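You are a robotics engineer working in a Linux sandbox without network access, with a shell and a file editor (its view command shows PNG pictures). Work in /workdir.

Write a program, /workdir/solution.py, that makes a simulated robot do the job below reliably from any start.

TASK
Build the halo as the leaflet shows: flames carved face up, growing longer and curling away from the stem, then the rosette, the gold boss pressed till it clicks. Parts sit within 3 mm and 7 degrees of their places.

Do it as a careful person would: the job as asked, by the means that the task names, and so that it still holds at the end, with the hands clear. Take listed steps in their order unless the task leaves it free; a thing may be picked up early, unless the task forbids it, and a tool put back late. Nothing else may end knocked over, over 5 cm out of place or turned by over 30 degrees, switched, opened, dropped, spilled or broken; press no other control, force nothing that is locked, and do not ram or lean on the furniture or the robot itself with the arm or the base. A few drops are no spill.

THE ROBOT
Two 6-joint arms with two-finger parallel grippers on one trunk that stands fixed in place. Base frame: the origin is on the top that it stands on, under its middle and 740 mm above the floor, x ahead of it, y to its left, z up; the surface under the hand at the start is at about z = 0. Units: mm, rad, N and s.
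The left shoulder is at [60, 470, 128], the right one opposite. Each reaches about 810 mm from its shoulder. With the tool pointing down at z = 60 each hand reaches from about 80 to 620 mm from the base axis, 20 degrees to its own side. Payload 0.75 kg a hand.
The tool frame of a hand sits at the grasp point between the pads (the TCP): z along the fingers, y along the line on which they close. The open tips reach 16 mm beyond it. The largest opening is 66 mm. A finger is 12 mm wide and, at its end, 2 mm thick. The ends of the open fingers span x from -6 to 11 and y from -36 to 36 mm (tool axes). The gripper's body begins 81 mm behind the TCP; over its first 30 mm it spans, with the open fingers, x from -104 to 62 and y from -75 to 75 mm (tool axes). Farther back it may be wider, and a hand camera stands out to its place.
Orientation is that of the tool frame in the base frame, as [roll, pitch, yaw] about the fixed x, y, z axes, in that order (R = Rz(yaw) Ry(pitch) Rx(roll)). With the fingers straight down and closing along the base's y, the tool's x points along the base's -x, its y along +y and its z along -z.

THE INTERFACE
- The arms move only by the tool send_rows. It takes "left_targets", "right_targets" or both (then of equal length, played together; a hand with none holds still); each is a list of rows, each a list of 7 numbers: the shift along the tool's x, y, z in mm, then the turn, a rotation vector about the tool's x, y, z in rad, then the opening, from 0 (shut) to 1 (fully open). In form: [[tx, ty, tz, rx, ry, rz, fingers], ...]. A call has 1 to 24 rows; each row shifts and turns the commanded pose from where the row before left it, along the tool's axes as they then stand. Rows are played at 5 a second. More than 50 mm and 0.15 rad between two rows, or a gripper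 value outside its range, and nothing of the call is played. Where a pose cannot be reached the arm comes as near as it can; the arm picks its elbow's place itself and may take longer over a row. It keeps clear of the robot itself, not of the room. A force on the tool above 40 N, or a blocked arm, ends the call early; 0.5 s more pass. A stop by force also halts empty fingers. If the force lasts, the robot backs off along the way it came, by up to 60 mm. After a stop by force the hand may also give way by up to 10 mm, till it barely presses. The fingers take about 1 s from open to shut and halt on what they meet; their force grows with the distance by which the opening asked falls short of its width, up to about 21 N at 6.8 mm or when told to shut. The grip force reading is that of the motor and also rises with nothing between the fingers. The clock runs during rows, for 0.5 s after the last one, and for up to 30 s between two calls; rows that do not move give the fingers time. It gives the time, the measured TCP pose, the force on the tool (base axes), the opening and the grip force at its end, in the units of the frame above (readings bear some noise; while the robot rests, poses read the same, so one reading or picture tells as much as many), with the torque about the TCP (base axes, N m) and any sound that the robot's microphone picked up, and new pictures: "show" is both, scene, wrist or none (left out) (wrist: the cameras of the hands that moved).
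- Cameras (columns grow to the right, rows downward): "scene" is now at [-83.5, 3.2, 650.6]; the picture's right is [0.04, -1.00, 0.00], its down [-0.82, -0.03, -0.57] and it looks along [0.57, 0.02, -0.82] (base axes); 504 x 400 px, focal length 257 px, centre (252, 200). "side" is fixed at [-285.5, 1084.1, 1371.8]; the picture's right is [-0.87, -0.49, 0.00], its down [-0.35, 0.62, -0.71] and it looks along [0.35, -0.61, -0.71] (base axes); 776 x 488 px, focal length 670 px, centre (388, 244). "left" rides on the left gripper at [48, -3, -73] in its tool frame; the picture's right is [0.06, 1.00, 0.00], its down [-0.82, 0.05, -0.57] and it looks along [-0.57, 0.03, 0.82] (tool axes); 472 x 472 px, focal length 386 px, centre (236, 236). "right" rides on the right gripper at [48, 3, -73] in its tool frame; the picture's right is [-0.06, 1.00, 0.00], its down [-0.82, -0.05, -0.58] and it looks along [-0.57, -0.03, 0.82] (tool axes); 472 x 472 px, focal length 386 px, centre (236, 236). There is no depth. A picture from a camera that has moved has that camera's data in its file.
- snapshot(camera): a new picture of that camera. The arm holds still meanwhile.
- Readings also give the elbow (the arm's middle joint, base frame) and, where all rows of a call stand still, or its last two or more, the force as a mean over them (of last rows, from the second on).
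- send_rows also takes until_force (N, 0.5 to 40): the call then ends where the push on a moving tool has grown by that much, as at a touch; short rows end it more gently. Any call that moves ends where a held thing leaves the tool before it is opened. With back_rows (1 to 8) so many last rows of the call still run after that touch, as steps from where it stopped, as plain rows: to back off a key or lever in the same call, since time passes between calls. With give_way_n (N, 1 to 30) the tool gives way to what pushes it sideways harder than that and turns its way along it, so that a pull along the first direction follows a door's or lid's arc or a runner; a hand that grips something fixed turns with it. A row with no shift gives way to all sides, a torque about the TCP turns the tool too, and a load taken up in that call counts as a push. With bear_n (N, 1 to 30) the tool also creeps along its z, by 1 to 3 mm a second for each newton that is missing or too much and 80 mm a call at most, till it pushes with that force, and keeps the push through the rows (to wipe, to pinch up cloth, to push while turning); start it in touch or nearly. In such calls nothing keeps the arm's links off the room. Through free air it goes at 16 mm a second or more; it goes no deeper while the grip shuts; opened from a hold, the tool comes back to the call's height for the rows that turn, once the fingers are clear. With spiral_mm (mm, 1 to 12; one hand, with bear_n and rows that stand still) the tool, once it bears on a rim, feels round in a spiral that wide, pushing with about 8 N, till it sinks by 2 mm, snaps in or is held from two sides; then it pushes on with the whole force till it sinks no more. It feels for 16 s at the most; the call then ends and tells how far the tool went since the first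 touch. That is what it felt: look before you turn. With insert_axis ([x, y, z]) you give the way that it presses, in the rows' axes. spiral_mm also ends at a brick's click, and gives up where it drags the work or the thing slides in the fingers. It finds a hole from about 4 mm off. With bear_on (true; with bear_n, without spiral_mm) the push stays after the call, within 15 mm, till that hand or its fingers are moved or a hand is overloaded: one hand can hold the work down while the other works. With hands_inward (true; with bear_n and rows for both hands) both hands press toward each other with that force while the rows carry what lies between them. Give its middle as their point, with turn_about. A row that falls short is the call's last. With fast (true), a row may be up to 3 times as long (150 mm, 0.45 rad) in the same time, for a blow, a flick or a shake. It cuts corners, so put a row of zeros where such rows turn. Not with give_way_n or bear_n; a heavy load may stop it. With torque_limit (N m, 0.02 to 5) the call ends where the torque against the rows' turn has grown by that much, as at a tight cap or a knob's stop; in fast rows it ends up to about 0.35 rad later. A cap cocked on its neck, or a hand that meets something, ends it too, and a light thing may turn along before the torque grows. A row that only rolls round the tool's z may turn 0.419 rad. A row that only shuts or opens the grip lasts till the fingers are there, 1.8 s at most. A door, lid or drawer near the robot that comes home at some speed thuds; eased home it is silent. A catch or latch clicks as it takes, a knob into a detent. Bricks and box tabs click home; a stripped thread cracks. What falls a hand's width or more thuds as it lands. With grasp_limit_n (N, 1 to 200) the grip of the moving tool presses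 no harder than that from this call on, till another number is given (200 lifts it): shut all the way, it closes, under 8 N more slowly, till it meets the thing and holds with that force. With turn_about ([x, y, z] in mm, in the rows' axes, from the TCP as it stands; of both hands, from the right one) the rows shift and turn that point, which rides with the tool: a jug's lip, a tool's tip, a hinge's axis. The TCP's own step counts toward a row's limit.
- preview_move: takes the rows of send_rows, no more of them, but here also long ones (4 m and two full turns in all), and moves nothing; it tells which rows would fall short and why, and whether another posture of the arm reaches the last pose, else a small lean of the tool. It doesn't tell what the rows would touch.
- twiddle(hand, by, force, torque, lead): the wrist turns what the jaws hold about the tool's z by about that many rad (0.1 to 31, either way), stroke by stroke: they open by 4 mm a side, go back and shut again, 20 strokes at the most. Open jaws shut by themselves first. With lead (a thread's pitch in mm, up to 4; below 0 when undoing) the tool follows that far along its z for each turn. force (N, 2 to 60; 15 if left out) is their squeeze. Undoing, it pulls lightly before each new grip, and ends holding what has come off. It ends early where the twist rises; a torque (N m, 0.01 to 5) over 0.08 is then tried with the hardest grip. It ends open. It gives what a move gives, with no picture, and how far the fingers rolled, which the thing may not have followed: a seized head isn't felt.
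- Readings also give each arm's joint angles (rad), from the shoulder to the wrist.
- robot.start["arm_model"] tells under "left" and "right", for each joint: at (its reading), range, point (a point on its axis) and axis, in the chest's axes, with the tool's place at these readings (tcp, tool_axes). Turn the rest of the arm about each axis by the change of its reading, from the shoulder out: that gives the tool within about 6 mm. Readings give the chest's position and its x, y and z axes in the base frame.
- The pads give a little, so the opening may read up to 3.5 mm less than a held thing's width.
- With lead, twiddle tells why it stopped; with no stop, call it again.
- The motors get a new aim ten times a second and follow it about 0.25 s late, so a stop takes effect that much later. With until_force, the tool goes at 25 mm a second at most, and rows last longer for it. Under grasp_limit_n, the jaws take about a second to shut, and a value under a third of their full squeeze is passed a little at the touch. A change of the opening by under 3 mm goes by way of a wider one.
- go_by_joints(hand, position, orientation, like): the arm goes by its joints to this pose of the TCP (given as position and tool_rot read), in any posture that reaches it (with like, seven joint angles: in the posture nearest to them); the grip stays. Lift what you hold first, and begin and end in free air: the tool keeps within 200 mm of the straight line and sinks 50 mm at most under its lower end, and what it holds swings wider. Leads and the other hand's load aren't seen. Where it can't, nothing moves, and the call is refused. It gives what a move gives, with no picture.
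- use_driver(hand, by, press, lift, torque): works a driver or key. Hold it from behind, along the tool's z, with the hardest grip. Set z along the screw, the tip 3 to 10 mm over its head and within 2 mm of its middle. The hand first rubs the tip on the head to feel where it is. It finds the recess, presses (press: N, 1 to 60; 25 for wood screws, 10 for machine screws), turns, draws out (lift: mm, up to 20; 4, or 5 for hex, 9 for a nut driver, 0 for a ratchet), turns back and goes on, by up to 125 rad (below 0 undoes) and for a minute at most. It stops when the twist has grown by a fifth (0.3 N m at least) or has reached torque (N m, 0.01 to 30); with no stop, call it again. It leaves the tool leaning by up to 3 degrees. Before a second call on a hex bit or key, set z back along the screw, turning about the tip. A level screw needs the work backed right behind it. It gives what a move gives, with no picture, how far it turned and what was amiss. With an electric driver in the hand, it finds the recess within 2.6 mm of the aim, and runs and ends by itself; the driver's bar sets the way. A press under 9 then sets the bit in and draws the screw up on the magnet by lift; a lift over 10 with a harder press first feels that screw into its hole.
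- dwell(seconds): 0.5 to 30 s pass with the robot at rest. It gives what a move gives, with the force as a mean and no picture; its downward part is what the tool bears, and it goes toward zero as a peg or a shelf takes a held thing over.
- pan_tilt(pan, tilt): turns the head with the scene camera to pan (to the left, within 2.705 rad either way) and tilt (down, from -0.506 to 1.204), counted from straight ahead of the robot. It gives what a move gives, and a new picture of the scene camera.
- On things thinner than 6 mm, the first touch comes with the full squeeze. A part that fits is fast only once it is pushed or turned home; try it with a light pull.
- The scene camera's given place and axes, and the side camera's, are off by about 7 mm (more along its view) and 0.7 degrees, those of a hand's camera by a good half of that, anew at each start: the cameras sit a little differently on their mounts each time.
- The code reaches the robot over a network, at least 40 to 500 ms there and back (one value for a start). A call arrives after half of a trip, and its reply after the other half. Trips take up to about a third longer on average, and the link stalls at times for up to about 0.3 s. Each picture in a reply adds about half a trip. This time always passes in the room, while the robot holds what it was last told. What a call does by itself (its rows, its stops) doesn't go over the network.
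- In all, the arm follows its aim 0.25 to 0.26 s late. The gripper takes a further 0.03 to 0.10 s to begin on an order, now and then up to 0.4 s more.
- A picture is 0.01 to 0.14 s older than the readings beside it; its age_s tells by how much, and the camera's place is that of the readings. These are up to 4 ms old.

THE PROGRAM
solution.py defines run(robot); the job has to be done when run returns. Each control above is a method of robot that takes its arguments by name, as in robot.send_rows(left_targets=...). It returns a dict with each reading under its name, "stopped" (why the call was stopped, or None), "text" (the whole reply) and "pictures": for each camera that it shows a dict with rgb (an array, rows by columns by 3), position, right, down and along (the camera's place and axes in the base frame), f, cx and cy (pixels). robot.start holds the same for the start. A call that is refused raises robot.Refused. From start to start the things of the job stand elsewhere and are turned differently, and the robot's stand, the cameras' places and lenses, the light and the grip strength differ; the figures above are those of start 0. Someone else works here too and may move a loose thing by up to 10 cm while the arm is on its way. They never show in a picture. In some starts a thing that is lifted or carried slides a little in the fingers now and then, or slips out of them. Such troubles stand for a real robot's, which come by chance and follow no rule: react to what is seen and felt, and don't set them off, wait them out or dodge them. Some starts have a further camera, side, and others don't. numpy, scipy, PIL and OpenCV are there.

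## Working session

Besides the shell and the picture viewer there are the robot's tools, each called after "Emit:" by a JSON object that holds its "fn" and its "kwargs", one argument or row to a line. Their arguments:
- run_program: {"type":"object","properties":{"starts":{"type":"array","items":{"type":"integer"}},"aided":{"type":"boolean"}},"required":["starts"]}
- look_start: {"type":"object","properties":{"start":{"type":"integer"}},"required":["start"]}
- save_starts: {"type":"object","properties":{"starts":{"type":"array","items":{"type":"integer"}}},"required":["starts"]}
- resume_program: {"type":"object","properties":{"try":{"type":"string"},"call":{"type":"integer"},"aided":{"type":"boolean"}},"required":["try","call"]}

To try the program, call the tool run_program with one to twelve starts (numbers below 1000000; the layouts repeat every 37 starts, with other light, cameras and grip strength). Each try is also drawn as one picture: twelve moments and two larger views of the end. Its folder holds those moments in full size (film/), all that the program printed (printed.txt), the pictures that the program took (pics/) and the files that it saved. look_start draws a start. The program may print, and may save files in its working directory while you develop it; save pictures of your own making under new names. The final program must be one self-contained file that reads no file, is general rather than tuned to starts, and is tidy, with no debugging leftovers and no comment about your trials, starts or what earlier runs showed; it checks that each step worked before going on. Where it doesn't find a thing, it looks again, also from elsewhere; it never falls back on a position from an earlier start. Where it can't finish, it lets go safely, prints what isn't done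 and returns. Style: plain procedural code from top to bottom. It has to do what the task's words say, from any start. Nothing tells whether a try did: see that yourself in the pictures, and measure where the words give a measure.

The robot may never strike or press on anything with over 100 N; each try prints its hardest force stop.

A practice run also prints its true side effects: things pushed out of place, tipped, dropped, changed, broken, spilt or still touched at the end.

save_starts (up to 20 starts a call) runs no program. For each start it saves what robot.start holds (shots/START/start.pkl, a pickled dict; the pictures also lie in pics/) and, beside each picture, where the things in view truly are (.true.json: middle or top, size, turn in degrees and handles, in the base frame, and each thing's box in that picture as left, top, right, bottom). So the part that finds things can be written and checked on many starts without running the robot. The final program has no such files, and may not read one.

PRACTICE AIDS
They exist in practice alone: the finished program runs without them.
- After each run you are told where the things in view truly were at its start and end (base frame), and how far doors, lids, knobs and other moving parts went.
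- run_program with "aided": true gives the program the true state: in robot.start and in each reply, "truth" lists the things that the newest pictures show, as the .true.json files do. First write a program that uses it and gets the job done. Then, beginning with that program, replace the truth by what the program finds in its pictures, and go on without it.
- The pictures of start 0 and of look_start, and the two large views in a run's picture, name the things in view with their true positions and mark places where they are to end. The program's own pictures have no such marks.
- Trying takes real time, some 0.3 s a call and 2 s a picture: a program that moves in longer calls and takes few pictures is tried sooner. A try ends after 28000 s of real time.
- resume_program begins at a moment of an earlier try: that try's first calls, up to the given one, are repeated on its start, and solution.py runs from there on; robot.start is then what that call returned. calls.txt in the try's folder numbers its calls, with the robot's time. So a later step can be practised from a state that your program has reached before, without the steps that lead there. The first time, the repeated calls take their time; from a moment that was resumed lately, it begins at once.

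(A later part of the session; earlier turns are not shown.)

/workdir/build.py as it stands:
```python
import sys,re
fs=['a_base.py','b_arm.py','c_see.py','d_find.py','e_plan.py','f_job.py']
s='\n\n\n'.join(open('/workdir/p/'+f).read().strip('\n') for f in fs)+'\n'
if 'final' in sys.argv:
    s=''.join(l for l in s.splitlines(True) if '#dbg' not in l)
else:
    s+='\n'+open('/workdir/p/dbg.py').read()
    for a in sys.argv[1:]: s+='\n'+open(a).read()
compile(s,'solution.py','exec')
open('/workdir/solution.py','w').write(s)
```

```bash
cd /workdir && ls && wc -l p/*.py && cat p/f_job.py
```

```text
an1.py
an2.py
an3.py
an4.py
ba_disc.py
ba_fl.py
build.py
cal24_left.pkl
cal24_right.pkl
disc.pkl
e1.py
e10.py
e10b.py
e2.py
e3.py
e4.py
e5.py
e6.py
e7.py
e8.py
e9.py
eH.py
eS.py
eT.py
ed.py
exp1.py
exp2.py
exp3.py
exp4.py
exp5.py
exp6.py
exp7.py
exp8.py
exp9.py
fits24.pkl
fl_init.py
flames.pkl
geo.py
kin0.py
lg.sh
lib0.py
lib1.py
log.txt
ml.py
mm.py
mont.py
ol.py
orth.pkl
p
p_old14
p_old20
p_old22
p_old26
p_old28
p_old30
p_old35
p_old37
pics
plot.py
r1.py
r2.py
r3.py
res.sh
runs
shots
sm.sh
solution.py
start0
t1.py
t10.py
t11.py
t12.py
t13.py
t2.py
t3.py
t4.py
t5.py
t6.py
t7.py
t8.py
t9.py
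test1.py
test2.py
tp.py
truths.py
tv.py
v
vis0.py
  238 p/a_base.py
  265 p/b_arm.py
  353 p/c_see.py
  336 p/d_find.py
   56 p/dbg.py
  165 p/e_plan.py
  567 p/f_job.py
 1980 total
# ---------------------------------------------------------------- handling

def holds(hand, name):
    return ARM[hand]['hold'] is not None and -6 < opening(hand) - PART[name]['width'] < 7


def pivot(hand):
    """How far the held part has tipped in the fingers."""
    return slant(ARM[hand]['grasp'] @ ARM[hand]['hold'])


def firm(hand, name):
    """Whether the held part sits level in the fingers, with its widest point between the pads."""
    arm = ARM[hand]
    along, _, back = apply(inv(TIP) @ arm['hold'], PART[name]['hinge'])
    return pivot(hand) < 0.18 and back < 2.5 and (along if name in FLAMES else abs(along)) < 4.2


def check_hold(hand, name):
    """Measures how the part sits in the fingers. Tells whether it is there."""
    if not holds(hand, name):
        return False
    (view, hidden), part = background(hand_view(hand), name), PART[name]
    expected = tool(hand) @ ARM[hand]['hold']
    spread = (3, 3, 2, 0.05, 0.07, 0.08) if name in FLAMES else (3, 2, 1, 0.02, 0.02 if name == BOSS else 0.06, 0.06)
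    found = fit(view, part, expected, spread, (16, 12, 8, 5, 3, 2, 2), hidden)
    if not good(found, 0.8):
        rough = slide(view, part, expected, 50, np.arange(-0.2, 0.21, 0.05), hidden=hidden)
        again = fit(view, part, rough, 2 * np.array(spread), (20, 16, 12, 8, 5, 3, 2, 2), hidden)
        found = max(found, again, key=lambda result: result['count'])
    dbg_note('   hold', found['count'], round(found['share'], 2), show6(twist(inv(expected) @ found['pose'])), 'vs grasp', show6(twist(ARM[hand]['grasp'] @ inv(tool(hand)) @ found['pose']))) #dbg
    if good(found, 0.55):
        ARM[hand]['hold'] = inv(tool(hand)) @ found['pose']
    return good(found, 0.55)


def check_tipping(hand, name, before):
    """Measures how the held part has tipped since its hold was this one; it may be half hidden by now."""
    (view, hidden), part = background(hand_view(hand), name), PART[name]
    spread = (0.06, 0.06, 0.06, 0.01, 0.1, 0.02)
    found = fit(view, part, tool(hand) @ before, spread, (16, 12, 8, 5, 3, 2, 2), hidden,
                tool(hand) @ ARM[hand]['hold'], part['hinge'])
    dbg_note('   tipping', found['count'], round(found['share'], 2), 'vs grasp', show6(twist(ARM[hand]['grasp'] @ inv(tool(hand)) @ found['pose']))) #dbg
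    if good(found, 0.7):
        ARM[hand]['hold'] = inv(tool(hand)) @ found['pose']
    return good(found, 0.7)


def let_go(hand, name, room=8, look=False):
    """Opens the fingers by so much more than the part's width and lifts them straight off it."""
    arm = ARM[hand]
    set_grip(hand, min(max(opening(hand) + 2, PART[name]['width']) + room, FULL_OPENING))
    arm['hold'] = None
    above = joints_for(hand, lifted(tool(hand), 18))
    path = line(hand, arm['q'], above, 4) + line(hand, above, joints_for(hand, lifted(tool(hand), 45)), 14)
    drive(hand, path, look=look)


def take(hand, name, grasp):
    """Comes down on a part, looking on the way, and shuts the fingers on it. Tells whether they hold it."""
    arm = ARM[hand]
    say('pick', name, hand, show6(twist(grasp @ DOWN))) #dbg
    arm['grip'] = open_width(name)
    travel(hand, lifted(ROOM['at'][name] @ grasp, 30), look=True, still=3)
    for _ in range(3):
        pose = sight(hand, name)
        if pose is None:
            forget(name)
            return False
        ROOM['at'][name] = resting(pose)
        pose = frame(pose[:3, 3], resting(pose)[:3, :3])
        if not can_take(hand, name, pose, grasp, -1):
            return False
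        error = gap(tool(hand), pose @ grasp)
        if norm(error[:2]) < 6 and norm(error[3:]) < 0.1:
            break
        move(hand, lifted(pose @ grasp, 30), look=True, still=3)
    forget(name)
    if not move(hand, pose @ grasp, 6) or norm(gap(tool(hand) @ TIP, pose @ grasp @ TIP)[:3]) > 6:
        move(hand, lifted(tool(hand), 45))
        return False
    set_grip(hand, 0)
    arm.update(hold=inv(tool(hand)) @ pose, grasp=grasp, part=name)
    if not holds(hand, name):
        let_go(hand, name)
    return holds(hand, name)


def pick(hand, name, grasp):
    """Takes a part and lifts it. Tells whether it is in the fingers and was measured there."""
    if not take(hand, name, grasp):
        return False
    move(hand, lifted(tool(hand), 35), 10, look=True)
    if check_hold(hand, name):
        return True
    put_back(hand)
    ROOM['at'].pop(name, None)
    return False


def put(hand, name, spot):
    """Lays the held part down at a spot; the table levels it. Tells whether it got there."""
    arm = ARM[hand]
    say('put', name, hand, show6(twist(spot))) #dbg
    if holds(hand, name):
        travel(hand, raised(spot @ arm['grasp']), look=True)
        check_hold(hand, name)
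    if not holds(hand, name):
        arm['hold'] = None
        return False
    held = level(spot @ arm['grasp'] @ arm['hold'])
    pose = spot @ inv(held) @ spot @ arm['grasp']
    if not reaches(hand, pose):
        pose, spot = spot @ arm['grasp'], held
    move(hand, pose, 8)
    let_go(hand, name)
    ROOM['at'][name] = spot
    return True


def put_back(hand):
    """Lays what the hand holds down where it was taken from, or on a free spot if it leant on something there."""
    name = ARM[hand]['part']
    spots = [ROOM['last'][PART[name]['real']]]
    if spots[0][2, 3] != 0:
        spots = free_spots(name, spots[0], hand, ARM[hand]['grasp']) + spots
    put(hand, name, spots[0])


def fingertip_poses(point):
    """The hands and tool poses that put the shut fingertips on a point, the easiest first."""
    for lean in [(0, 0, 0)] + [way for size in (0.2, 0.4, 0.6) for way in circle(size, 0, 8)]:
        for hand in nearest_hands(point):
            for yaw in (0, 0.8, -0.8, 1.6, -1.6):
                pose = frame(point, turn(lean)) @ rz(azimuth(hand, point) + yaw) @ DOWN @ inv(TIP)
                if reaches(hand, pose, 2):
                    yield hand, pose


def stroke(ways, depths=(0,)):
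    """Draws the shut fingertips along the first of these ways, each a start and a step, that a hand can go.

    They are aimed lower by one depth after the other, until they bear on something.
    """
    for start, step in ways:
        for hand, pose in fingertip_poses(start):
            end = frame(step) @ pose
            if reaches(hand, end):
                say('stroke', hand, start, step) #dbg
                ARM[hand]['grip'] = 0
                travel(hand, lifted(pose, 25), still=4)
                for depth in depths:
                    if not move(hand, lifted(pose, -depth), 4) or push_on(hand) > 11:
                        break
                move(hand, lifted(end, -depth), 4)
                move(hand, lifted(end, 40), 6, still=0)
                return


def drag(name):
    """Drags a part that the fingers cannot get round into the open, with the fingertips on its top."""
    top = apply(ROOM['at'][name], PART[name]['centre'] * [1, 1, 2])
    outline = apply(level(ROOM['at'][name]), PART[name]['footprint'])
    steps = [step for step in circle(40, 0, 16) if clearance(outline + step) > -8]
    steps.sort(key=lambda step: -min(room_at((top + step)[:2], name), 60)
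               + 0.3 * abs(off_shoulders(top + step) - 360))
    say('nudge', name) #dbg
    stroke([(top, step) for step in steps], range(-3, 10, 2))
    forget(name)


def rake(place):
    """Pushes what is perched at a place off the parts under it. The fingertips pass just above their tops."""
    place, peg = np.r_[place[:2], 20], ROOM['at'][DISC][:2, 3]
    hub = 36 if ROSETTE in ROOM['fitted'] else 16
    ways = [way for way in circle(1, 0, 16) if clearance(place + np.outer((40, 80), way)) > 20
            and norm((place + np.outer(range(-45, 50, 5), way))[:, :2] - peg, axis=1).min() > hub]
    ways.sort(key=lambda way: -min(room_at((place + 60 * way)[:2], None), 40) - 0.2 * way[:2] @ (place[:2] - peg))
    say('rake', place) #dbg
    stroke([(place - 45 * way, 90 * way) for way in ways])


def dislodge(name):
    """Gets a part that cannot be taken as it lies into the open."""
    if perched(name) and not in_place(name):
        place = middle(name)
        forget(name)
        rake(place)
    else:
        drag(name)


def set_aside(name):
    """Moves a part to a free spot from which it can be fitted later, or be turned over."""
    grasp, pose = working_grasps(name)[0], ROOM['at'][name]
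    hands = [hand for hand in nearest_hands(middle(name))
             if name not in FLAMES or reaches(hand, place_of(name, ROOM['site']) @ grasp)]
    plan = plan_move(name, [spot for hand in hands for spot in free_spots(name, pose, hand, grasp)])
    if plan is None:
        dislodge(name)
    elif pick(plan[0], name, plan[1]):
        put(plan[0], name, plan[2])


def turn_up(name):
    """Takes a part that lies wrongly to a free spot, tips it past its balance there and lets it fall face up."""
    plan = None if perched(name) else plan_tipping(name)
    if plan is None:
        set_aside(name)
        return
    hand, grasp, spot = plan
    release, fall = tipped(name, grasp)
    if not take(hand, name, grasp):
        return
    say('turn up', name, hand, show6(twist(spot)), joints_for(hand, spot @ release)) #dbg
    travel(hand, lifted(spot @ release, 70), still=0)
    if holds(hand, name):
        move(hand, spot @ release, 10)
        ROOM['last'][PART[name]['real']] = spot
    ARM[hand]['hold'] = None
    set_grip(hand, FULL_OPENING if PART[name]['real'] != BOSS else open_width(name))
    away = frame(25 * spot[:3, :3] @ fall) @ tool(hand)
    move(hand, away, 8, still=0)
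    move(hand, lifted(away, 60), still=0)


def take_stock(wanted):
    """Surveys the table and turns face up what lies otherwise. Tells whether the wanted parts lie ready."""
    for attempt in range(10):
        if survey(wanted):
            wrong = [name for name in loose() if name not in KIT]
            if not wrong:
                return True
            if perched(wrong[0]) and attempt % 2:
                dislodge(wrong[0])
            else:
                turn_up(wrong[0])
        elif ROOM['heaps'] and missing(ROOM['last']):
            lost_at = ROOM['last'][missing(ROOM['last'])[0]][:3, 3]
            rake(min(ROOM['heaps'], key=lambda heap: norm(heap - lost_at)))
        else:
            break
    return False


# ---------------------------------------------------------------- fitting

MOST_BIAS = np.array([4, 4, 5, 0.02, 0.02, 0.02])


def see_halo(hand, name, wide=False):
    """Measures the disc past the part that is being fitted, and updates the places of all that is on it."""
    view, disc, hold = hand_view(hand), ROOM['at'][DISC], ARM[hand]['hold']
    hidden = cover(view, PART[name], place_of(name, disc) if hold is None else tool(hand) @ hold, 13)
    for other in loose():
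        hidden |= cover(view, PART[other], ROOM['at'][other], 13)
    model = halo_model([other for other in ROOM['fitted'] if other in FLAMES and other != name])
    starts = [None, slide(view, model, disc, 30, (-0.06, -0.03, 0, 0.03, 0.06), hidden=hidden)] if wide else [None]
    found = max((fit(view, model, disc, (4, 4, 0.4, 0.003, 0.003, 0.05), (12, 8, 6, 4, 3, 2, 2), hidden, start)
                 for start in starts), key=lambda result: result['count'])
    dbg_note('   halo', found['count'], round(found['share'], 2), show6(twist(inv(disc) @ found['pose'])), show6(twist(found['pose']))) #dbg
    lying = good(found, 0.55) and abs(found['pose'][2, 3]) < 4 and slant(found['pose']) < 0.03
    if lying:
        move_halo(lifted(level(found['pose']), found['pose'][2, 3]))
    return lying


def astray(hand, name, turns):
    """How far the nose of the held part is from where it belongs, in base axes."""
    nose = frame(PART[name]['nose'])
    return gap(tool(hand) @ ARM[hand]['hold'] @ nose, place_of(name, ROOM['at'][DISC], turns) @ nose)


def feel_home(hand, name, turns):
    """Lines the held part up and lets it down under a light load, stirring, for as long as it sinks.

    A push makes the soft arm slide outward, so the aim goes inward with it. Gives how high the part still stands.
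    """
    arm, entry, nose = ARM[hand], PART[name]['entry'], frame(PART[name]['nose'])
    inward = rz(azimuth(hand, ROOM['at'][DISC][:3, 3]))[:3, 0] * -0.45
    hold, off, bias, stalls, corrections = arm['hold'], astray(hand, name, turns), np.zeros(6), 0, 0
    hinge = apply(hold, PART[name]['hinge'])
    for step in range(28):
        height = off[2]
        aloft, inside = height > entry + 1, height < entry - 2.5
        lining_up = step == 0 or (not inside and norm(off[:2]) > (1.1 + 0.1 * corrections if aloft else 2.2))
        push = 0 if lining_up else 2 if aloft else 4.5 if inside else 2.7
        wanted = (entry + 3 if aloft else height + 1) if lining_up else min(height, entry) - push
        goal = lifted(place_of(name, ROOM['at'][DISC], turns), wanted) @ nose
        aim = frame(goal[:3, 3] + bias[:3] + inward * min(push, 2.7), turn(bias[3:]) @ goal[:3, :3])
        aim = aim @ inv(arm['hold'] @ nose)
        if leeway(hand, joints_for(hand, aim)) < -4:
            break
        touching = not (lining_up and aloft)
        complete = stir(hand, aim, 1.6, calm=8 * (aloft and touching), look=touching)
        if touching and holds(hand, name):
            if (name == BOSS or not check_tipping(hand, name, hold)) and check_hold(hand, name):
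                hold = arm['hold']
            see_halo(hand, name)
        if not holds(hand, name):
            break
        off = astray(hand, name, turns)
        if off[2] > entry + 1:
            gains = [0.5, 0.5, 0.5, 0.3, 0.3, 0.3]
        else:
            gains = [0.35 * (off[2] > entry - 2.5 and not aloft)] * 2 + [0] * 4
        bias = (bias - (off - [0, 0, wanted, 0, 0, 0]) * gains).clip(-MOST_BIAS, MOST_BIAS)
        dbg_note('   off', step, 'L' if lining_up else 'P', show6(twist(inv(place_of(name, ROOM['at'][DISC], turns) @ nose) @ tool(hand) @ arm['hold'] @ nose)), 'out %.1f' % (off[:3] @ inward / -0.45), 'bias', bias[:3], 'grasp', show6(twist(arm['grasp'] @ arm['hold']))) #dbg
        corrections += lining_up
        stalls = 0 if height - off[2] > 0.7 else stalls + (not lining_up)
        slipping = (pivot(hand) > (0.35 if off[2] < entry - 5 else 0.24)
                    or norm(apply(arm['hold'], PART[name]['hinge']) - hinge) > 5)
        home = off[2] < 1.5 or (name == BOSS and ROOM['clicked'])
        if home or stalls > (1 if off[2] < entry - 8 else 3) or corrections > 12 or slipping or not complete:
            break
    return off[2]


def insert(hand, name, turns):
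    """Brings the held part into its slot, or over the peg. Tells whether it is in far enough to be let go."""
    arm, entry = ARM[hand], PART[name]['entry']
    for _ in range(3):
        say('insert', name, hand) #dbg
        above = lifted(place_of(name, ROOM['at'][DISC], turns), entry + 35)
        travel(hand, raised(above @ arm['grasp']), look=True, still=3)
        if not (check_hold(hand, name) and firm(hand, name) and see_halo(hand, name, wide=True)):
            return False
        pose = place_of(name, ROOM['at'][DISC], turns) @ inv(arm['hold'])
        if not reaches(hand, pose, -3):
            return False
        move(hand, lifted(pose, entry + 8), 8, still=0)
        deep = feel_home(hand, name, turns) < 0.55 * entry
        if deep or (name == BOSS and ROOM['clicked']) or not holds(hand, name):
            return holds(hand, name)
        stalled = tool(hand)
        move(hand, lifted(stalled, 16), 3, look=True)
        if holds(hand, name) and not see_halo(hand, name):
            # The halo has come up with the part, so the part is in.
            say('hooked') #dbg
            move(hand, stalled, 3)
            return True
    return False


def straighten(hand):
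    """Uses the flame just fitted as a handle to slide the halo back onto its site."""
    error = gap(ROOM['site'], ROOM['at'][DISC])
    if 4 < norm(error[:2]) + 150 * abs(error[5]) < 40:
        change = level(ROOM['site']) @ inv(level(ROOM['at'][DISC]))
        if leeway(hand, joints_for(hand, change @ tool(hand))) > -2:
            say('straighten', show6(error)) #dbg
            stir(hand, change @ tool(hand), 0.5)
            move_halo(change @ ROOM['at'][DISC])


def press_to_click(hand):
    """Bears down little by little until the boss clicks, then eases off. Much more force would spring it again."""
    arm = ARM[hand]
    start = arm['aim']
    for depth in range(3, 25, 3):
        aim = inverse(hand, lifted(forward(hand, start), -depth))
        complete = send(hand, line(hand, arm['aim'], aim, 1.5), still=3)
        say('bear', depth, ROOM['clicked'], (tool(hand) @ TIP)[:3, 3], ROOM['reply'][hand + '_wrist_force']) #dbg
        if ROOM['clicked'] or not complete or push_on(hand) > 18:
            break
    send(hand, line(hand, arm['aim'], start, 3))


def press(hand, name, pose, depth):
    """Presses with shut fingers from a pose of the tool, aiming this much lower, and comes up again."""
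    ARM[hand]['grip'] = 0
    travel(hand, lifted(pose, 30), look=True, still=5)
    before = ROOM['at'][DISC]
    see_halo(hand, name)
    pose = ROOM['at'][DISC] @ inv(before) @ pose
    move(hand, lifted(pose, 8), 8, still=0)
    if name == BOSS:
        stir(hand, lifted(pose, -2), 1.2, calm=4)
        if not ROOM['clicked']:
            press_to_click(hand)
    else:
        move(hand, lifted(pose, -depth), 2, still=4)
    say('pressed', name, show6(gap(tool(hand), pose))) #dbg
    move(hand, lifted(pose, 25), 4, still=0)


def seat(hand, name):
    """Presses a part that stands proud, or the boss till it clicks, with the hand above it. Tells if it is home."""
    for depth in (8, 14, 20, None):
        see_halo(hand, name, wide=True)
        height = seating(hand_view(hand), name)
        done = ROOM['clicked'] if name == BOSS else height is not None and height < (1.3 if depth else 2.5)
        if done or height is None or depth is None:
            return done
        above, place = tool(hand), place_of(name, ROOM['at'][DISC])
        if name in FLAMES:
            pose = place @ shift(-7, 0, 16) @ DOWN
        else:
            top = (0, 0, 17) if name == BOSS else (0, 11, 12)
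            pose = frame(place[:3, 3]) @ rz(heading(above @ DOWN)) @ frame(top) @ DOWN
        press(hand, name, pose @ inv(TIP), depth)
        ARM[hand]['grip'] = open_width(name)
        move(hand, above, look=True, still=5)


def fit_part(hand, name):
    """Fits the held part, lets go of it and checks it. Tells whether it is home."""
    ROOM['clicked'] = False
    turns = easiest_turns(hand, name, ARM[hand]['grasp'], ROOM['at'][DISC])
    if not insert(hand, name, turns):
        put_back(hand)
        ROOM['at'].pop(name, None)      # so that it is looked at anew
        pinpoint_halo()
        return False
    if name in FLAMES and astray(hand, name, turns)[2] < 6:
        straighten(hand)
    if name == BOSS and not ROOM['clicked']:
        press_to_click(hand)
    ROOM['last'][name] = tool(hand) @ ARM[hand]['hold']
    let_go(hand, name, 3.5 if name in FLAMES else 5, look=True)
    return seat(hand, name)


def reseat(name):
    """Goes back to a part that is in its place, or nearly, and seats it. Tells whether it is home."""
    poses = [lifted(place_of(name, ROOM['at'][DISC]) @ grasp, 45) for grasp in working_grasps(name)]
    hand, pose = min(((hand, pose) for hand in SIDE for pose in poses),
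                     key=lambda plan: strain(*plan) + 10 * (not reaches(*plan)))
    ARM[hand]['grip'] = open_width(name)
    travel(hand, pose, look=True, still=3)
    return seat(hand, name)


# ---------------------------------------------------------------- the job

def set_out_disc():
    """Brings the disc to where both hands reach all its slots, moving aside what lies there."""
    site = ROOM['site'] = choose_site()
    if site is None:
        return False
    say('site', show6(twist(ROOM['site']))) #dbg
    for _ in range(20):
        if not take_stock(KIT):
            continue
        disc, blockers = ROOM['at'][DISC], in_the_way(DISC, site)
        if norm(gap(disc, site)[:3]) < 15 and workable(disc, 1):
            if study_disc(DISC_VIEWS[1:]):
                ROOM['site'] = level(ROOM['at'][DISC])
                return True
            continue
        if blockers:
            set_aside(blockers[0])
            continue
        turned = [site @ rz(side * k * np.pi / 6) for k in range(1, 7) for side in (1, -1)]
        plan = plan_move(DISC, [site]) or plan_move(DISC, [spot for spot in turned if not in_the_way(DISC, spot)])
        if plan is None:
            return False
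        hand, grasp, spot = plan
        if pick(hand, DISC, grasp) and put(hand, DISC, spot):
            pinpoint_halo()
    return False


def slide_halo_back():
    """Slides the halo back to its site by the peg, after clearing the way."""
    disc, site = ROOM['at'][DISC], ROOM['site']
    blockers = [other for pose in (site, frame(gap(disc, site)[:3] / 2) @ site)
                for name in [DISC] + ROOM['fitted'] for other in in_the_way(name, pose)]
    plan = plan_move(DISC, [site])
    if blockers:
        set_aside(blockers[0])
    elif plan is not None:
        hand, grasp, _ = plan
        say('slide halo', hand) #dbg
        if take(hand, DISC, grasp):
            move(hand, site @ inv(level(tool(hand) @ ARM[hand]['hold'])) @ tool(hand), 5)
            let_go(hand, DISC)
            disc = site
        move_halo(disc)
        pinpoint_halo()


def add(name):
    """Fits one part to the halo, clearing its way and trying again where a step fails."""
    misses, slides = 0, 0
    for attempt in range(18):
        if not take_stock([name]):
            misses += 1
            if misses == 2:
                return False
            continue
        disc, done = ROOM['at'][DISC], False
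        strayed = norm(gap(disc, ROOM['site'])[:2]) > 25
        if name in FLAMES and slides < 6 and (strayed or not workable(disc, 0, hands=1)):
            slides += 1
            slide_halo_back()
            continue
        if strayed:
            ROOM['site'] = level(disc)
        on_top = [other for other in loose() if perched(other)]
        blockers, plan = on_top + in_the_way(name, disc), plan_fitting(name, ROOM['at'][name], disc)
        if in_place(name) and attempt % 3:
            forget(name)
            done = reseat(name)
        elif on_top and attempt % 2 == 0:
            dislodge(on_top[0])
        elif blockers or plan is None:
            set_aside((blockers + [name])[0])
        else:
            done = pick(plan[0], name, plan[1]) and fit_part(plan[0], name)
        if done:
            ROOM['fitted'].append(name)
            move_halo(ROOM['at'][DISC])
            return True
    return False


def review():
    """Looks the halo over with both hands, presses down what has risen, and gives the parts that are not home."""
    doubtful = list(ROOM['fitted'])
    for hand in SIDE:
        if doubtful and look_at(hand, ROOM['at'][DISC][:3, 3], 230) is not None and see_halo(hand, BOSS, wide=True):
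            heights = {name: seating(hand_view(hand), name) for name in doubtful}
            doubtful = [name for name, height in heights.items() if height is None or height > 2]
    return [name for name in doubtful if not reseat(name)]


def begin(robot):
    ROOM.update(robot=robot, reply=robot.start, at={}, last={}, fitted=[], strays=[], sightings=[], spots=[],
                clicked=False)
    ROOM['head error'] = np.eye(4)
    for hand in SIDE:
        pose = read_pose(robot.start, hand)
        q = inverse(hand, pose)
        ARM[hand] = dict(aim=q, q=q, grip=FULL_OPENING, hold=None, parked=False, barred=[],
                         calibration=np.zeros(12), mount=inv(pose) @ camera_pose(robot.start['pictures'][hand]))
    picture = robot.start['pictures']['scene']
    map_table(view_of(picture, camera_pose(picture)))


def build():
    """Builds the halo in the leaflet's order. Gives the parts that are not home."""
    if not (find_disc() and survey(KIT) and set_out_disc()):
        return ORDER
    dbg_save('disc set') #dbg
    for name in ORDER:
        if not add(name):
            return ORDER[ORDER.index(name):]
        dbg_save(name + ' done') #dbg
    return review()


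def run(robot):
    begin(robot)
    try:
        amiss = build()
    except robot.Refused as refusal:
        print('A move was refused:', refusal)
        amiss = [name for name in ORDER if name not in ROOM['fitted']]
    for hand in SIDE:
        if ARM[hand]['hold'] is not None:
            put_back(hand)
    for hand in SIDE:
        if not ARM[hand]['parked']:
            park(hand)
    print('Not done: ' + ', '.join(amiss) if amiss else 'The halo is built and the boss has clicked.')
    dbg_end() #dbg
```

```bash
cd /workdir && python3 build.py final && wc -l solution.py && grep -n "dbg\|truth\|open(" solution.py | head; awk 'length>120' solution.py | wc -l; python3 -c "import ast;ast.parse(open('solution.py').read())"; cat res.sh; sed -n 1,240p solution.py
```

```text
1883 solution.py
0
#!/bin/bash
# verdicts of a batch: res.sh 031
for d in runs/$1_start*; do
python3 - $d <<'P'
import sys,re
d=sys.argv[1];L=open(d+'/log.txt').read().split('\n')
T=[l for l in L if ' TRUE ' in l and 'MOVED' not in l]
E=[[float(x) for x in re.search(r'\[(.*?)\]',l).group(1).replace('|','').split()] for l in T]
w=max([((e[0]**2+e[1]**2+e[2]**2)**.5,l.split('TRUE ')[1].split(' [')[0]) for e,l in zip(E,T)],default=(0,''))
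a=max([abs(e[5]) for e,l in zip(E,T) if 'boss' not in l],default=0)
c=lambda k:sum(k in l for l in L)
t=[l for l in L if re.match(r'\d+ [lr] t',l)][-1].split()[2]
print(d[5:],len(T),'%.1fmm %s %.1fdeg'%(w[0],w[1],a),t,'| pick',c(' pick '),'ins',c(' insert '),'nudge',c(' nudge '),'sweep',c(' sweep '),'press',c(' pressed '),'route',c('ROUTE'),'stop',c('STOP ')-c('STOP? '),'thud',c('thud'),'pop',c('pop'),[l.split('MOVED')[1] for l in L if 'MOVED' in l],open(d+'/printed.txt').read().strip()[-60:])
P
done
"""Builds the flame halo: disc, nine flames, rosette and boss.

Poses are 4x4 matrices in the base frame; lengths are in mm and angles in rad. A part's own frame lies on its
underside: under the middle of a round part, and at a flame's root with x towards its tip.
"""
import cv2
import numpy as np
from numpy.linalg import inv, norm
from scipy.optimize import least_squares
from scipy.spatial.distance import cdist
from scipy.spatial.transform import Rotation

ARM = {}    # for each hand: joint aim and reading, grip, calibration, and what it holds
ROOM = {}   # the robot, its last reply, the edges of the table and the places of the parts


# ---------------------------------------------------------------- rigid motions

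def turn(vector):
    angle = np.sqrt(vector[0] ** 2 + vector[1] ** 2 + vector[2] ** 2)
    if angle < 1e-12:
        return np.eye(3)
    x, y, z = np.asarray(vector) / angle
    cross = np.array([[0, -z, y], [z, 0, -x], [-y, x, 0]])
    return np.eye(3) + np.sin(angle) * cross + (1 - np.cos(angle)) * cross @ cross


def frame(position=(0, 0, 0), axes=np.eye(3)):
    pose = np.eye(4)
    pose[:3, :3], pose[:3, 3] = axes, position
    return pose


def shift(x, y, z):
    return frame((x, y, z))


def rx(angle):
    c, s = np.cos(angle), np.sin(angle)
    return np.array([[1, 0, 0, 0], [0, c, -s, 0], [0, s, c, 0], [0, 0, 0, 1]])


def ry(angle):
    c, s = np.cos(angle), np.sin(angle)
    return np.array([[c, 0, s, 0], [0, 1, 0, 0], [-s, 0, c, 0], [0, 0, 0, 1]])


def rz(angle):
    c, s = np.cos(angle), np.sin(angle)
    return np.array([[c, -s, 0, 0], [s, c, 0, 0], [0, 0, 1, 0], [0, 0, 0, 1]])


def flat(x, y, angle):
    return shift(x, y, 0) @ rz(angle)


def lifted(pose, height):
    return shift(0, 0, height) @ pose


def apply(pose, points):
    return np.asarray(points, float) @ pose[:3, :3].T + pose[:3, 3]


def heading(pose):
    return np.arctan2(pose[1, 0], pose[0, 0])


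def level(pose):
    return flat(pose[0, 3], pose[1, 3], heading(pose))


def slant(pose):
    return np.arccos(min(pose[2, 2], 1))


def twist(pose):
    """A pose as six numbers: its shift and its rotation vector."""
    return np.r_[pose[:3, 3], Rotation.from_matrix(pose[:3, :3]).as_rotvec()]


def gap(a, b):
    """Shift and rotation vector from pose b to pose a, in base axes."""
    return twist(frame(a[:3, 3] - b[:3, 3], a[:3, :3] @ b[:3, :3].T))


# ---------------------------------------------------------------- the parts

DISC, ROSETTE, BOSS = 'disc', 'rosette', 'boss'

# Flame bodies seen from above, carved face up, as they sit left of the crown.
FLAME_BODY = {
    'crown': [(0, -17.9), (16.3, -20.2), (20.5, -20.4), (24.8, -19.8), (27, -16.6), (32.9, -16.1), (40.1, -14.2),
              (51.7, -9.5), (53.7, -7.4), (77.5, -1.7), (80.2, -0.6), (80.2, 0.6), (77.5, 1.7), (53.7, 7.4),
              (51.7, 9.5), (40.1, 14.2), (32.9, 16.1), (27, 16.6), (24.8, 19.8), (20.5, 20.4), (16.3, 20.2),
              (0, 17.9)],
    'long': [(0, -17.5), (7.1, -19.6), (13.6, -21.1), (15.4, -21.2), (16.9, -18.4), (23.7, -20.1), (29, -20.6),
             (39.2, -20.6), (40.7, -19.4), (48.7, -21), (58.9, -24.2), (61.4, -24.1), (67.3, -26), (67, -24.4),
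             (50.4, -10.5), (47.6, -7), (35.8, 5.1), (32.1, 8.2), (27.7, 11.1), (26.3, 14.3), (25, 15.4),
             (20.9, 17.4), (16.3, 18.4), (6.1, 17.8), (3.8, 18.7), (0, 17.7)],
    'medium': [(0, -17.5), (5.8, -19.6), (11.3, -21.1), (12.5, -21.1), (13.7, -18.3), (18.2, -19.6), (22.1, -20.1),
               (31.8, -19.8), (33.3, -18.5), (39.2, -19.3), (45.6, -21.2), (54.6, -22.4), (54.9, -21.9), (54.8, -21),
               (48.2, -15.4), (41.1, -8.7), (29.6, 5.5), (26.5, 8.6), (22.9, 11.1), (21.7, 14.5), (20.4, 15.5),
               (17.7, 17.2), (13.7, 18.4), (7.1, 17.7), (1.7, 18.4), (0, 17.2)],
    'short': [(0, -18.2), (5.2, -20.1), (9, -21.3), (10.1, -21.3), (11, -18.5), (16, -19.9), (20.6, -19.8),
              (25.8, -18.9), (26.9, -17.4), (32, -17.7), (37.1, -18.8), (40.9, -18.2), (44.3, -19.1), (44.2, -17.2),
              (33.6, -7.1), (31.1, -3.1), (22.3, 8.7), (18.5, 11.9), (17.2, 15.8), (13.4, 18.2), (10.7, 18.7),
              (7.1, 18.2), (1.7, 18.7), (0, 17.8)],
    'tiny': [(0, -18.1), (5.5, -20.6), (7.5, -21), (8, -18.7), (14.3, -19.2), (19.1, -17.4), (20.1, -15.9),
             (24.4, -15.7), (28.7, -16), (30.2, -15), (32.9, -15), (33.1, -13.5), (25, -5), (16.5, 9.6),
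             (13.8, 12.3), (13, 15.9), (10.6, 18.1), (8.2, 18.9), (2.9, 17.9), (1.9, 18.8), (0, 17.7)]}


def edge_samples(low, top, step):
    """Points, with their directions, along the lower, upper and jutting upright edges of a solid."""
    sense = np.sign(cv2.contourArea(low[:, :2].astype(np.float32), True))
    points, ways = [], []
    for i in range(len(low)):
        edges = [(ring[i - 1], ring[i]) for ring in (low, top)]
        before, after = low[i - 1] - low[i - 2], low[i] - low[i - 1]
        if sense * np.cross(before, after)[2] > 0.3 * norm(before) * norm(after):
            edges.append((low[i - 1], top[i - 1]))
        for a, b in edges:
            count = max(1, round(norm(b - a) / step))
            points += [a + (b - a) * (k + 0.5) / count for k in range(count)]
            ways += [(b - a) / norm(b - a)] * count
    return np.c_[points, ways]


def model_of(solids, step=1.0):
    """A model made of solids, each given by its lower and its upper ring of corners."""
    samples = np.concatenate([edge_samples(low, top, step) for low, top in solids])
    moments = cv2.moments(solids[0][0][:, :2].astype(np.float32))
    centre = np.array([moments['m10'] / moments['m00'], moments['m01'] / moments['m00'], 7])
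    rim = samples[samples[:, 2] == 0, :3]
    inner = [rim[::12] * k + centre * [1, 1, 0] * (1 - k) for k in (0.3, 0.65)]
    return dict(solids=solids, points=samples[:, :3], ways=samples[:, 3:], centre=centre, area=moments['m00'],
                footprint=np.concatenate([rim[::4], *inner]))


def prism(outline, height):
    outline = np.array(outline, float)[:, :2]
    return np.c_[outline, np.zeros(len(outline))], np.c_[outline, np.broadcast_to(height, len(outline))]


def circle(radius, z, count=24):
    angles = np.arange(count) * 2 * np.pi / count
    return np.c_[radius * np.cos(angles), radius * np.sin(angles), np.full(count, z)]


def flame_model(size, side):
    tenon = [(0, 16), (0, 5.68), (-14.15, 9.2), (-14.15, -9.2), (0, -5.68), (0, -16)]
    heights = [14.8, 16, 16, 16, 16, 14.8] + [13.6] * len(FLAME_BODY[size])
    return model_of([prism(np.array(tenon + FLAME_BODY[size]) * [1, side], heights)])


def disc_model():
    side = [(65, -21.12, 0), (65, -6.02, 0), (50.98, -9.55, 0), (50.98, 9.55, 0), (65, 6.02, 0)]
    rim = [corner[:2] for k in range(-4, 5) for corner in apply(rz(k * np.pi / 5), side)]
    stem = [(-65, 21.12), (-65.1, 16.83), (-71.33, 15.54), (-95.06, 10.97), (-117, 11)]
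    return model_of([prism(rim + stem + [(x, -y) for x, y in stem[:0:-1]], 15.2)], 1.5)


def rosette_model():
    angles = np.linspace(-1.24, 1.24, 9)[:-1]
    petal = np.c_[18 + 9.2 * np.cos(angles), 9.2 * np.sin(angles), 0 * angles]
    return model_of([prism(np.concatenate([apply(rz(k * np.pi / 4), petal) for k in range(8)]), 10.6)], 1.2)


def boss_model():
    rings = [circle(*ring) for ring in ((11.05, 0), (11.05, 8.5), (10.2, 11.7), (7.8, 14.5), (4.2, 16.4))]
    return model_of(list(zip(rings, rings[1:])))


def list_parts():
    """All parts in the leaflet's order: model, place on the disc, and how each is gripped and fitted.

    grip is where the fingertips go, width what they hold there, sides from how many ways they may come, and hinge
    the point about which the part may tip between them. nose is the point that enters, entry how far above its
    place it meets the slot or the peg, and turns the number of ways in which the part fits.
    """
    parts = {DISC: dict(disc_model(), place=np.eye(4), grip=(0, 0, 20), width=8, sides=12, turns=1)}
    for k, size in enumerate(FLAME_BODY):
        widest = 0.245 * max(FLAME_BODY[size])[0]
        for side, word in ((1, 'left '), (-1, 'right ')) if k else ((0, ''),):
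            parts[f'{word}{size} flame'] = dict(
                flame_model(size, side or 1), place=rz(side * k * np.pi / 5) @ shift(65.4, 0, 0),
                grip=(min(widest + 2.2, 12.5), -1.2 * side, 2.5), width=40, sides=2, hinge=(widest, 0, 4.5),
                nose=(-5, 0, 0), entry=16, turns=1)
    parts[ROSETTE] = dict(rosette_model(), place=shift(0, 0, 16), grip=(0, 0, 2.5), width=52, sides=8,
                          hinge=(0, 0, 4.5), nose=(0, 0, 0), entry=22, turns=8)
    parts[BOSS] = dict(boss_model(), place=shift(0, 0, 29), grip=(0, 0, 3.5), width=22, sides=12, hinge=(0, 0, 5.5),
                       nose=(0, 0, 0), entry=9, turns=12)
    return {name: dict(part, real=name, lies='face up', pitch=0) for name, part in parts.items()}


def tumbled(part, rotation, **traits):
    """A part as it lies on the table after a fall that has turned it so."""
    pose = lifted(rotation, -apply(rotation, part['points'])[:, 2].min())
    points = apply(pose, part['points'])
    return dict(part, solids=[tuple(apply(pose, ring) for ring in solid) for solid in part['solids']], points=points,
                ways=apply(rotation, part['ways']), centre=apply(pose, part['centre']), footprint=points[::7], **traits)


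def list_tumbles(parts):
    """The other ways in which the parts may lie after a fall.

    pitch is how the hand leans to take such a part, and tipping how far it turns the part before it lets go.
    """
    boss, chamfered = dict(parts[BOSS], pitch=0.75, tipping=np.pi / 2), np.diag([0.965, 0.965, 1, 1])
    forms = {'boss on side': tumbled(boss, ry(np.pi / 2), lies='on side', grip=(2, 0, 4), sides=2, turns=1, area=320),
             'boss face down': tumbled(boss, rx(np.pi) @ chamfered, lies='face down', grip=(0, 0, 5))}
    for name in FLAMES + [ROSETTE]:
        part = parts[name]
        forms[name + ' face down'] = tumbled(part, rx(np.pi), lies='face down', pitch=0.75, tipping=2,
                                             grip=(max(part['hinge'][0] - 3, 0), -part['grip'][1], 2.5))
    for name in FLAMES:
        part = parts[name]
        hull = cv2.convexHull(part['solids'][0][0][:, :2].astype(np.float32))[:, 0] @ [1, 1j]
        for k, (a, b) in enumerate(zip(hull, np.roll(hull, 1))):
            if 0 < ((part['centre'] @ [1, 1j, 0] - a) / (b - a)).real < 1 and abs(b - a) > 10:
                form = tumbled(part, rx(-np.pi / 2) @ rz(-np.angle(b - a)), lies='on edge', area=0.55 * part['area'],
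                               width=14.5, tipping=0.6)
                forms[f'{name} on edge {k}'] = dict(form, grip=(*form['centre'][:2], max(form['centre'][2], 20)))
    return forms


PART = list_parts()
KIT, ORDER, FLAMES = list(PART), list(PART)[1:], list(PART)[1:-2]
PART.update(list_tumbles(PART))


def halo_model(names):
    """The disc with these parts in their places."""
    return model_of([tuple(apply(PART[name]['place'], ring) for ring in solid)
                     for name in [DISC, *names] for solid in PART[name]['solids']], 1.5)


# ---------------------------------------------------------------- the arms
```

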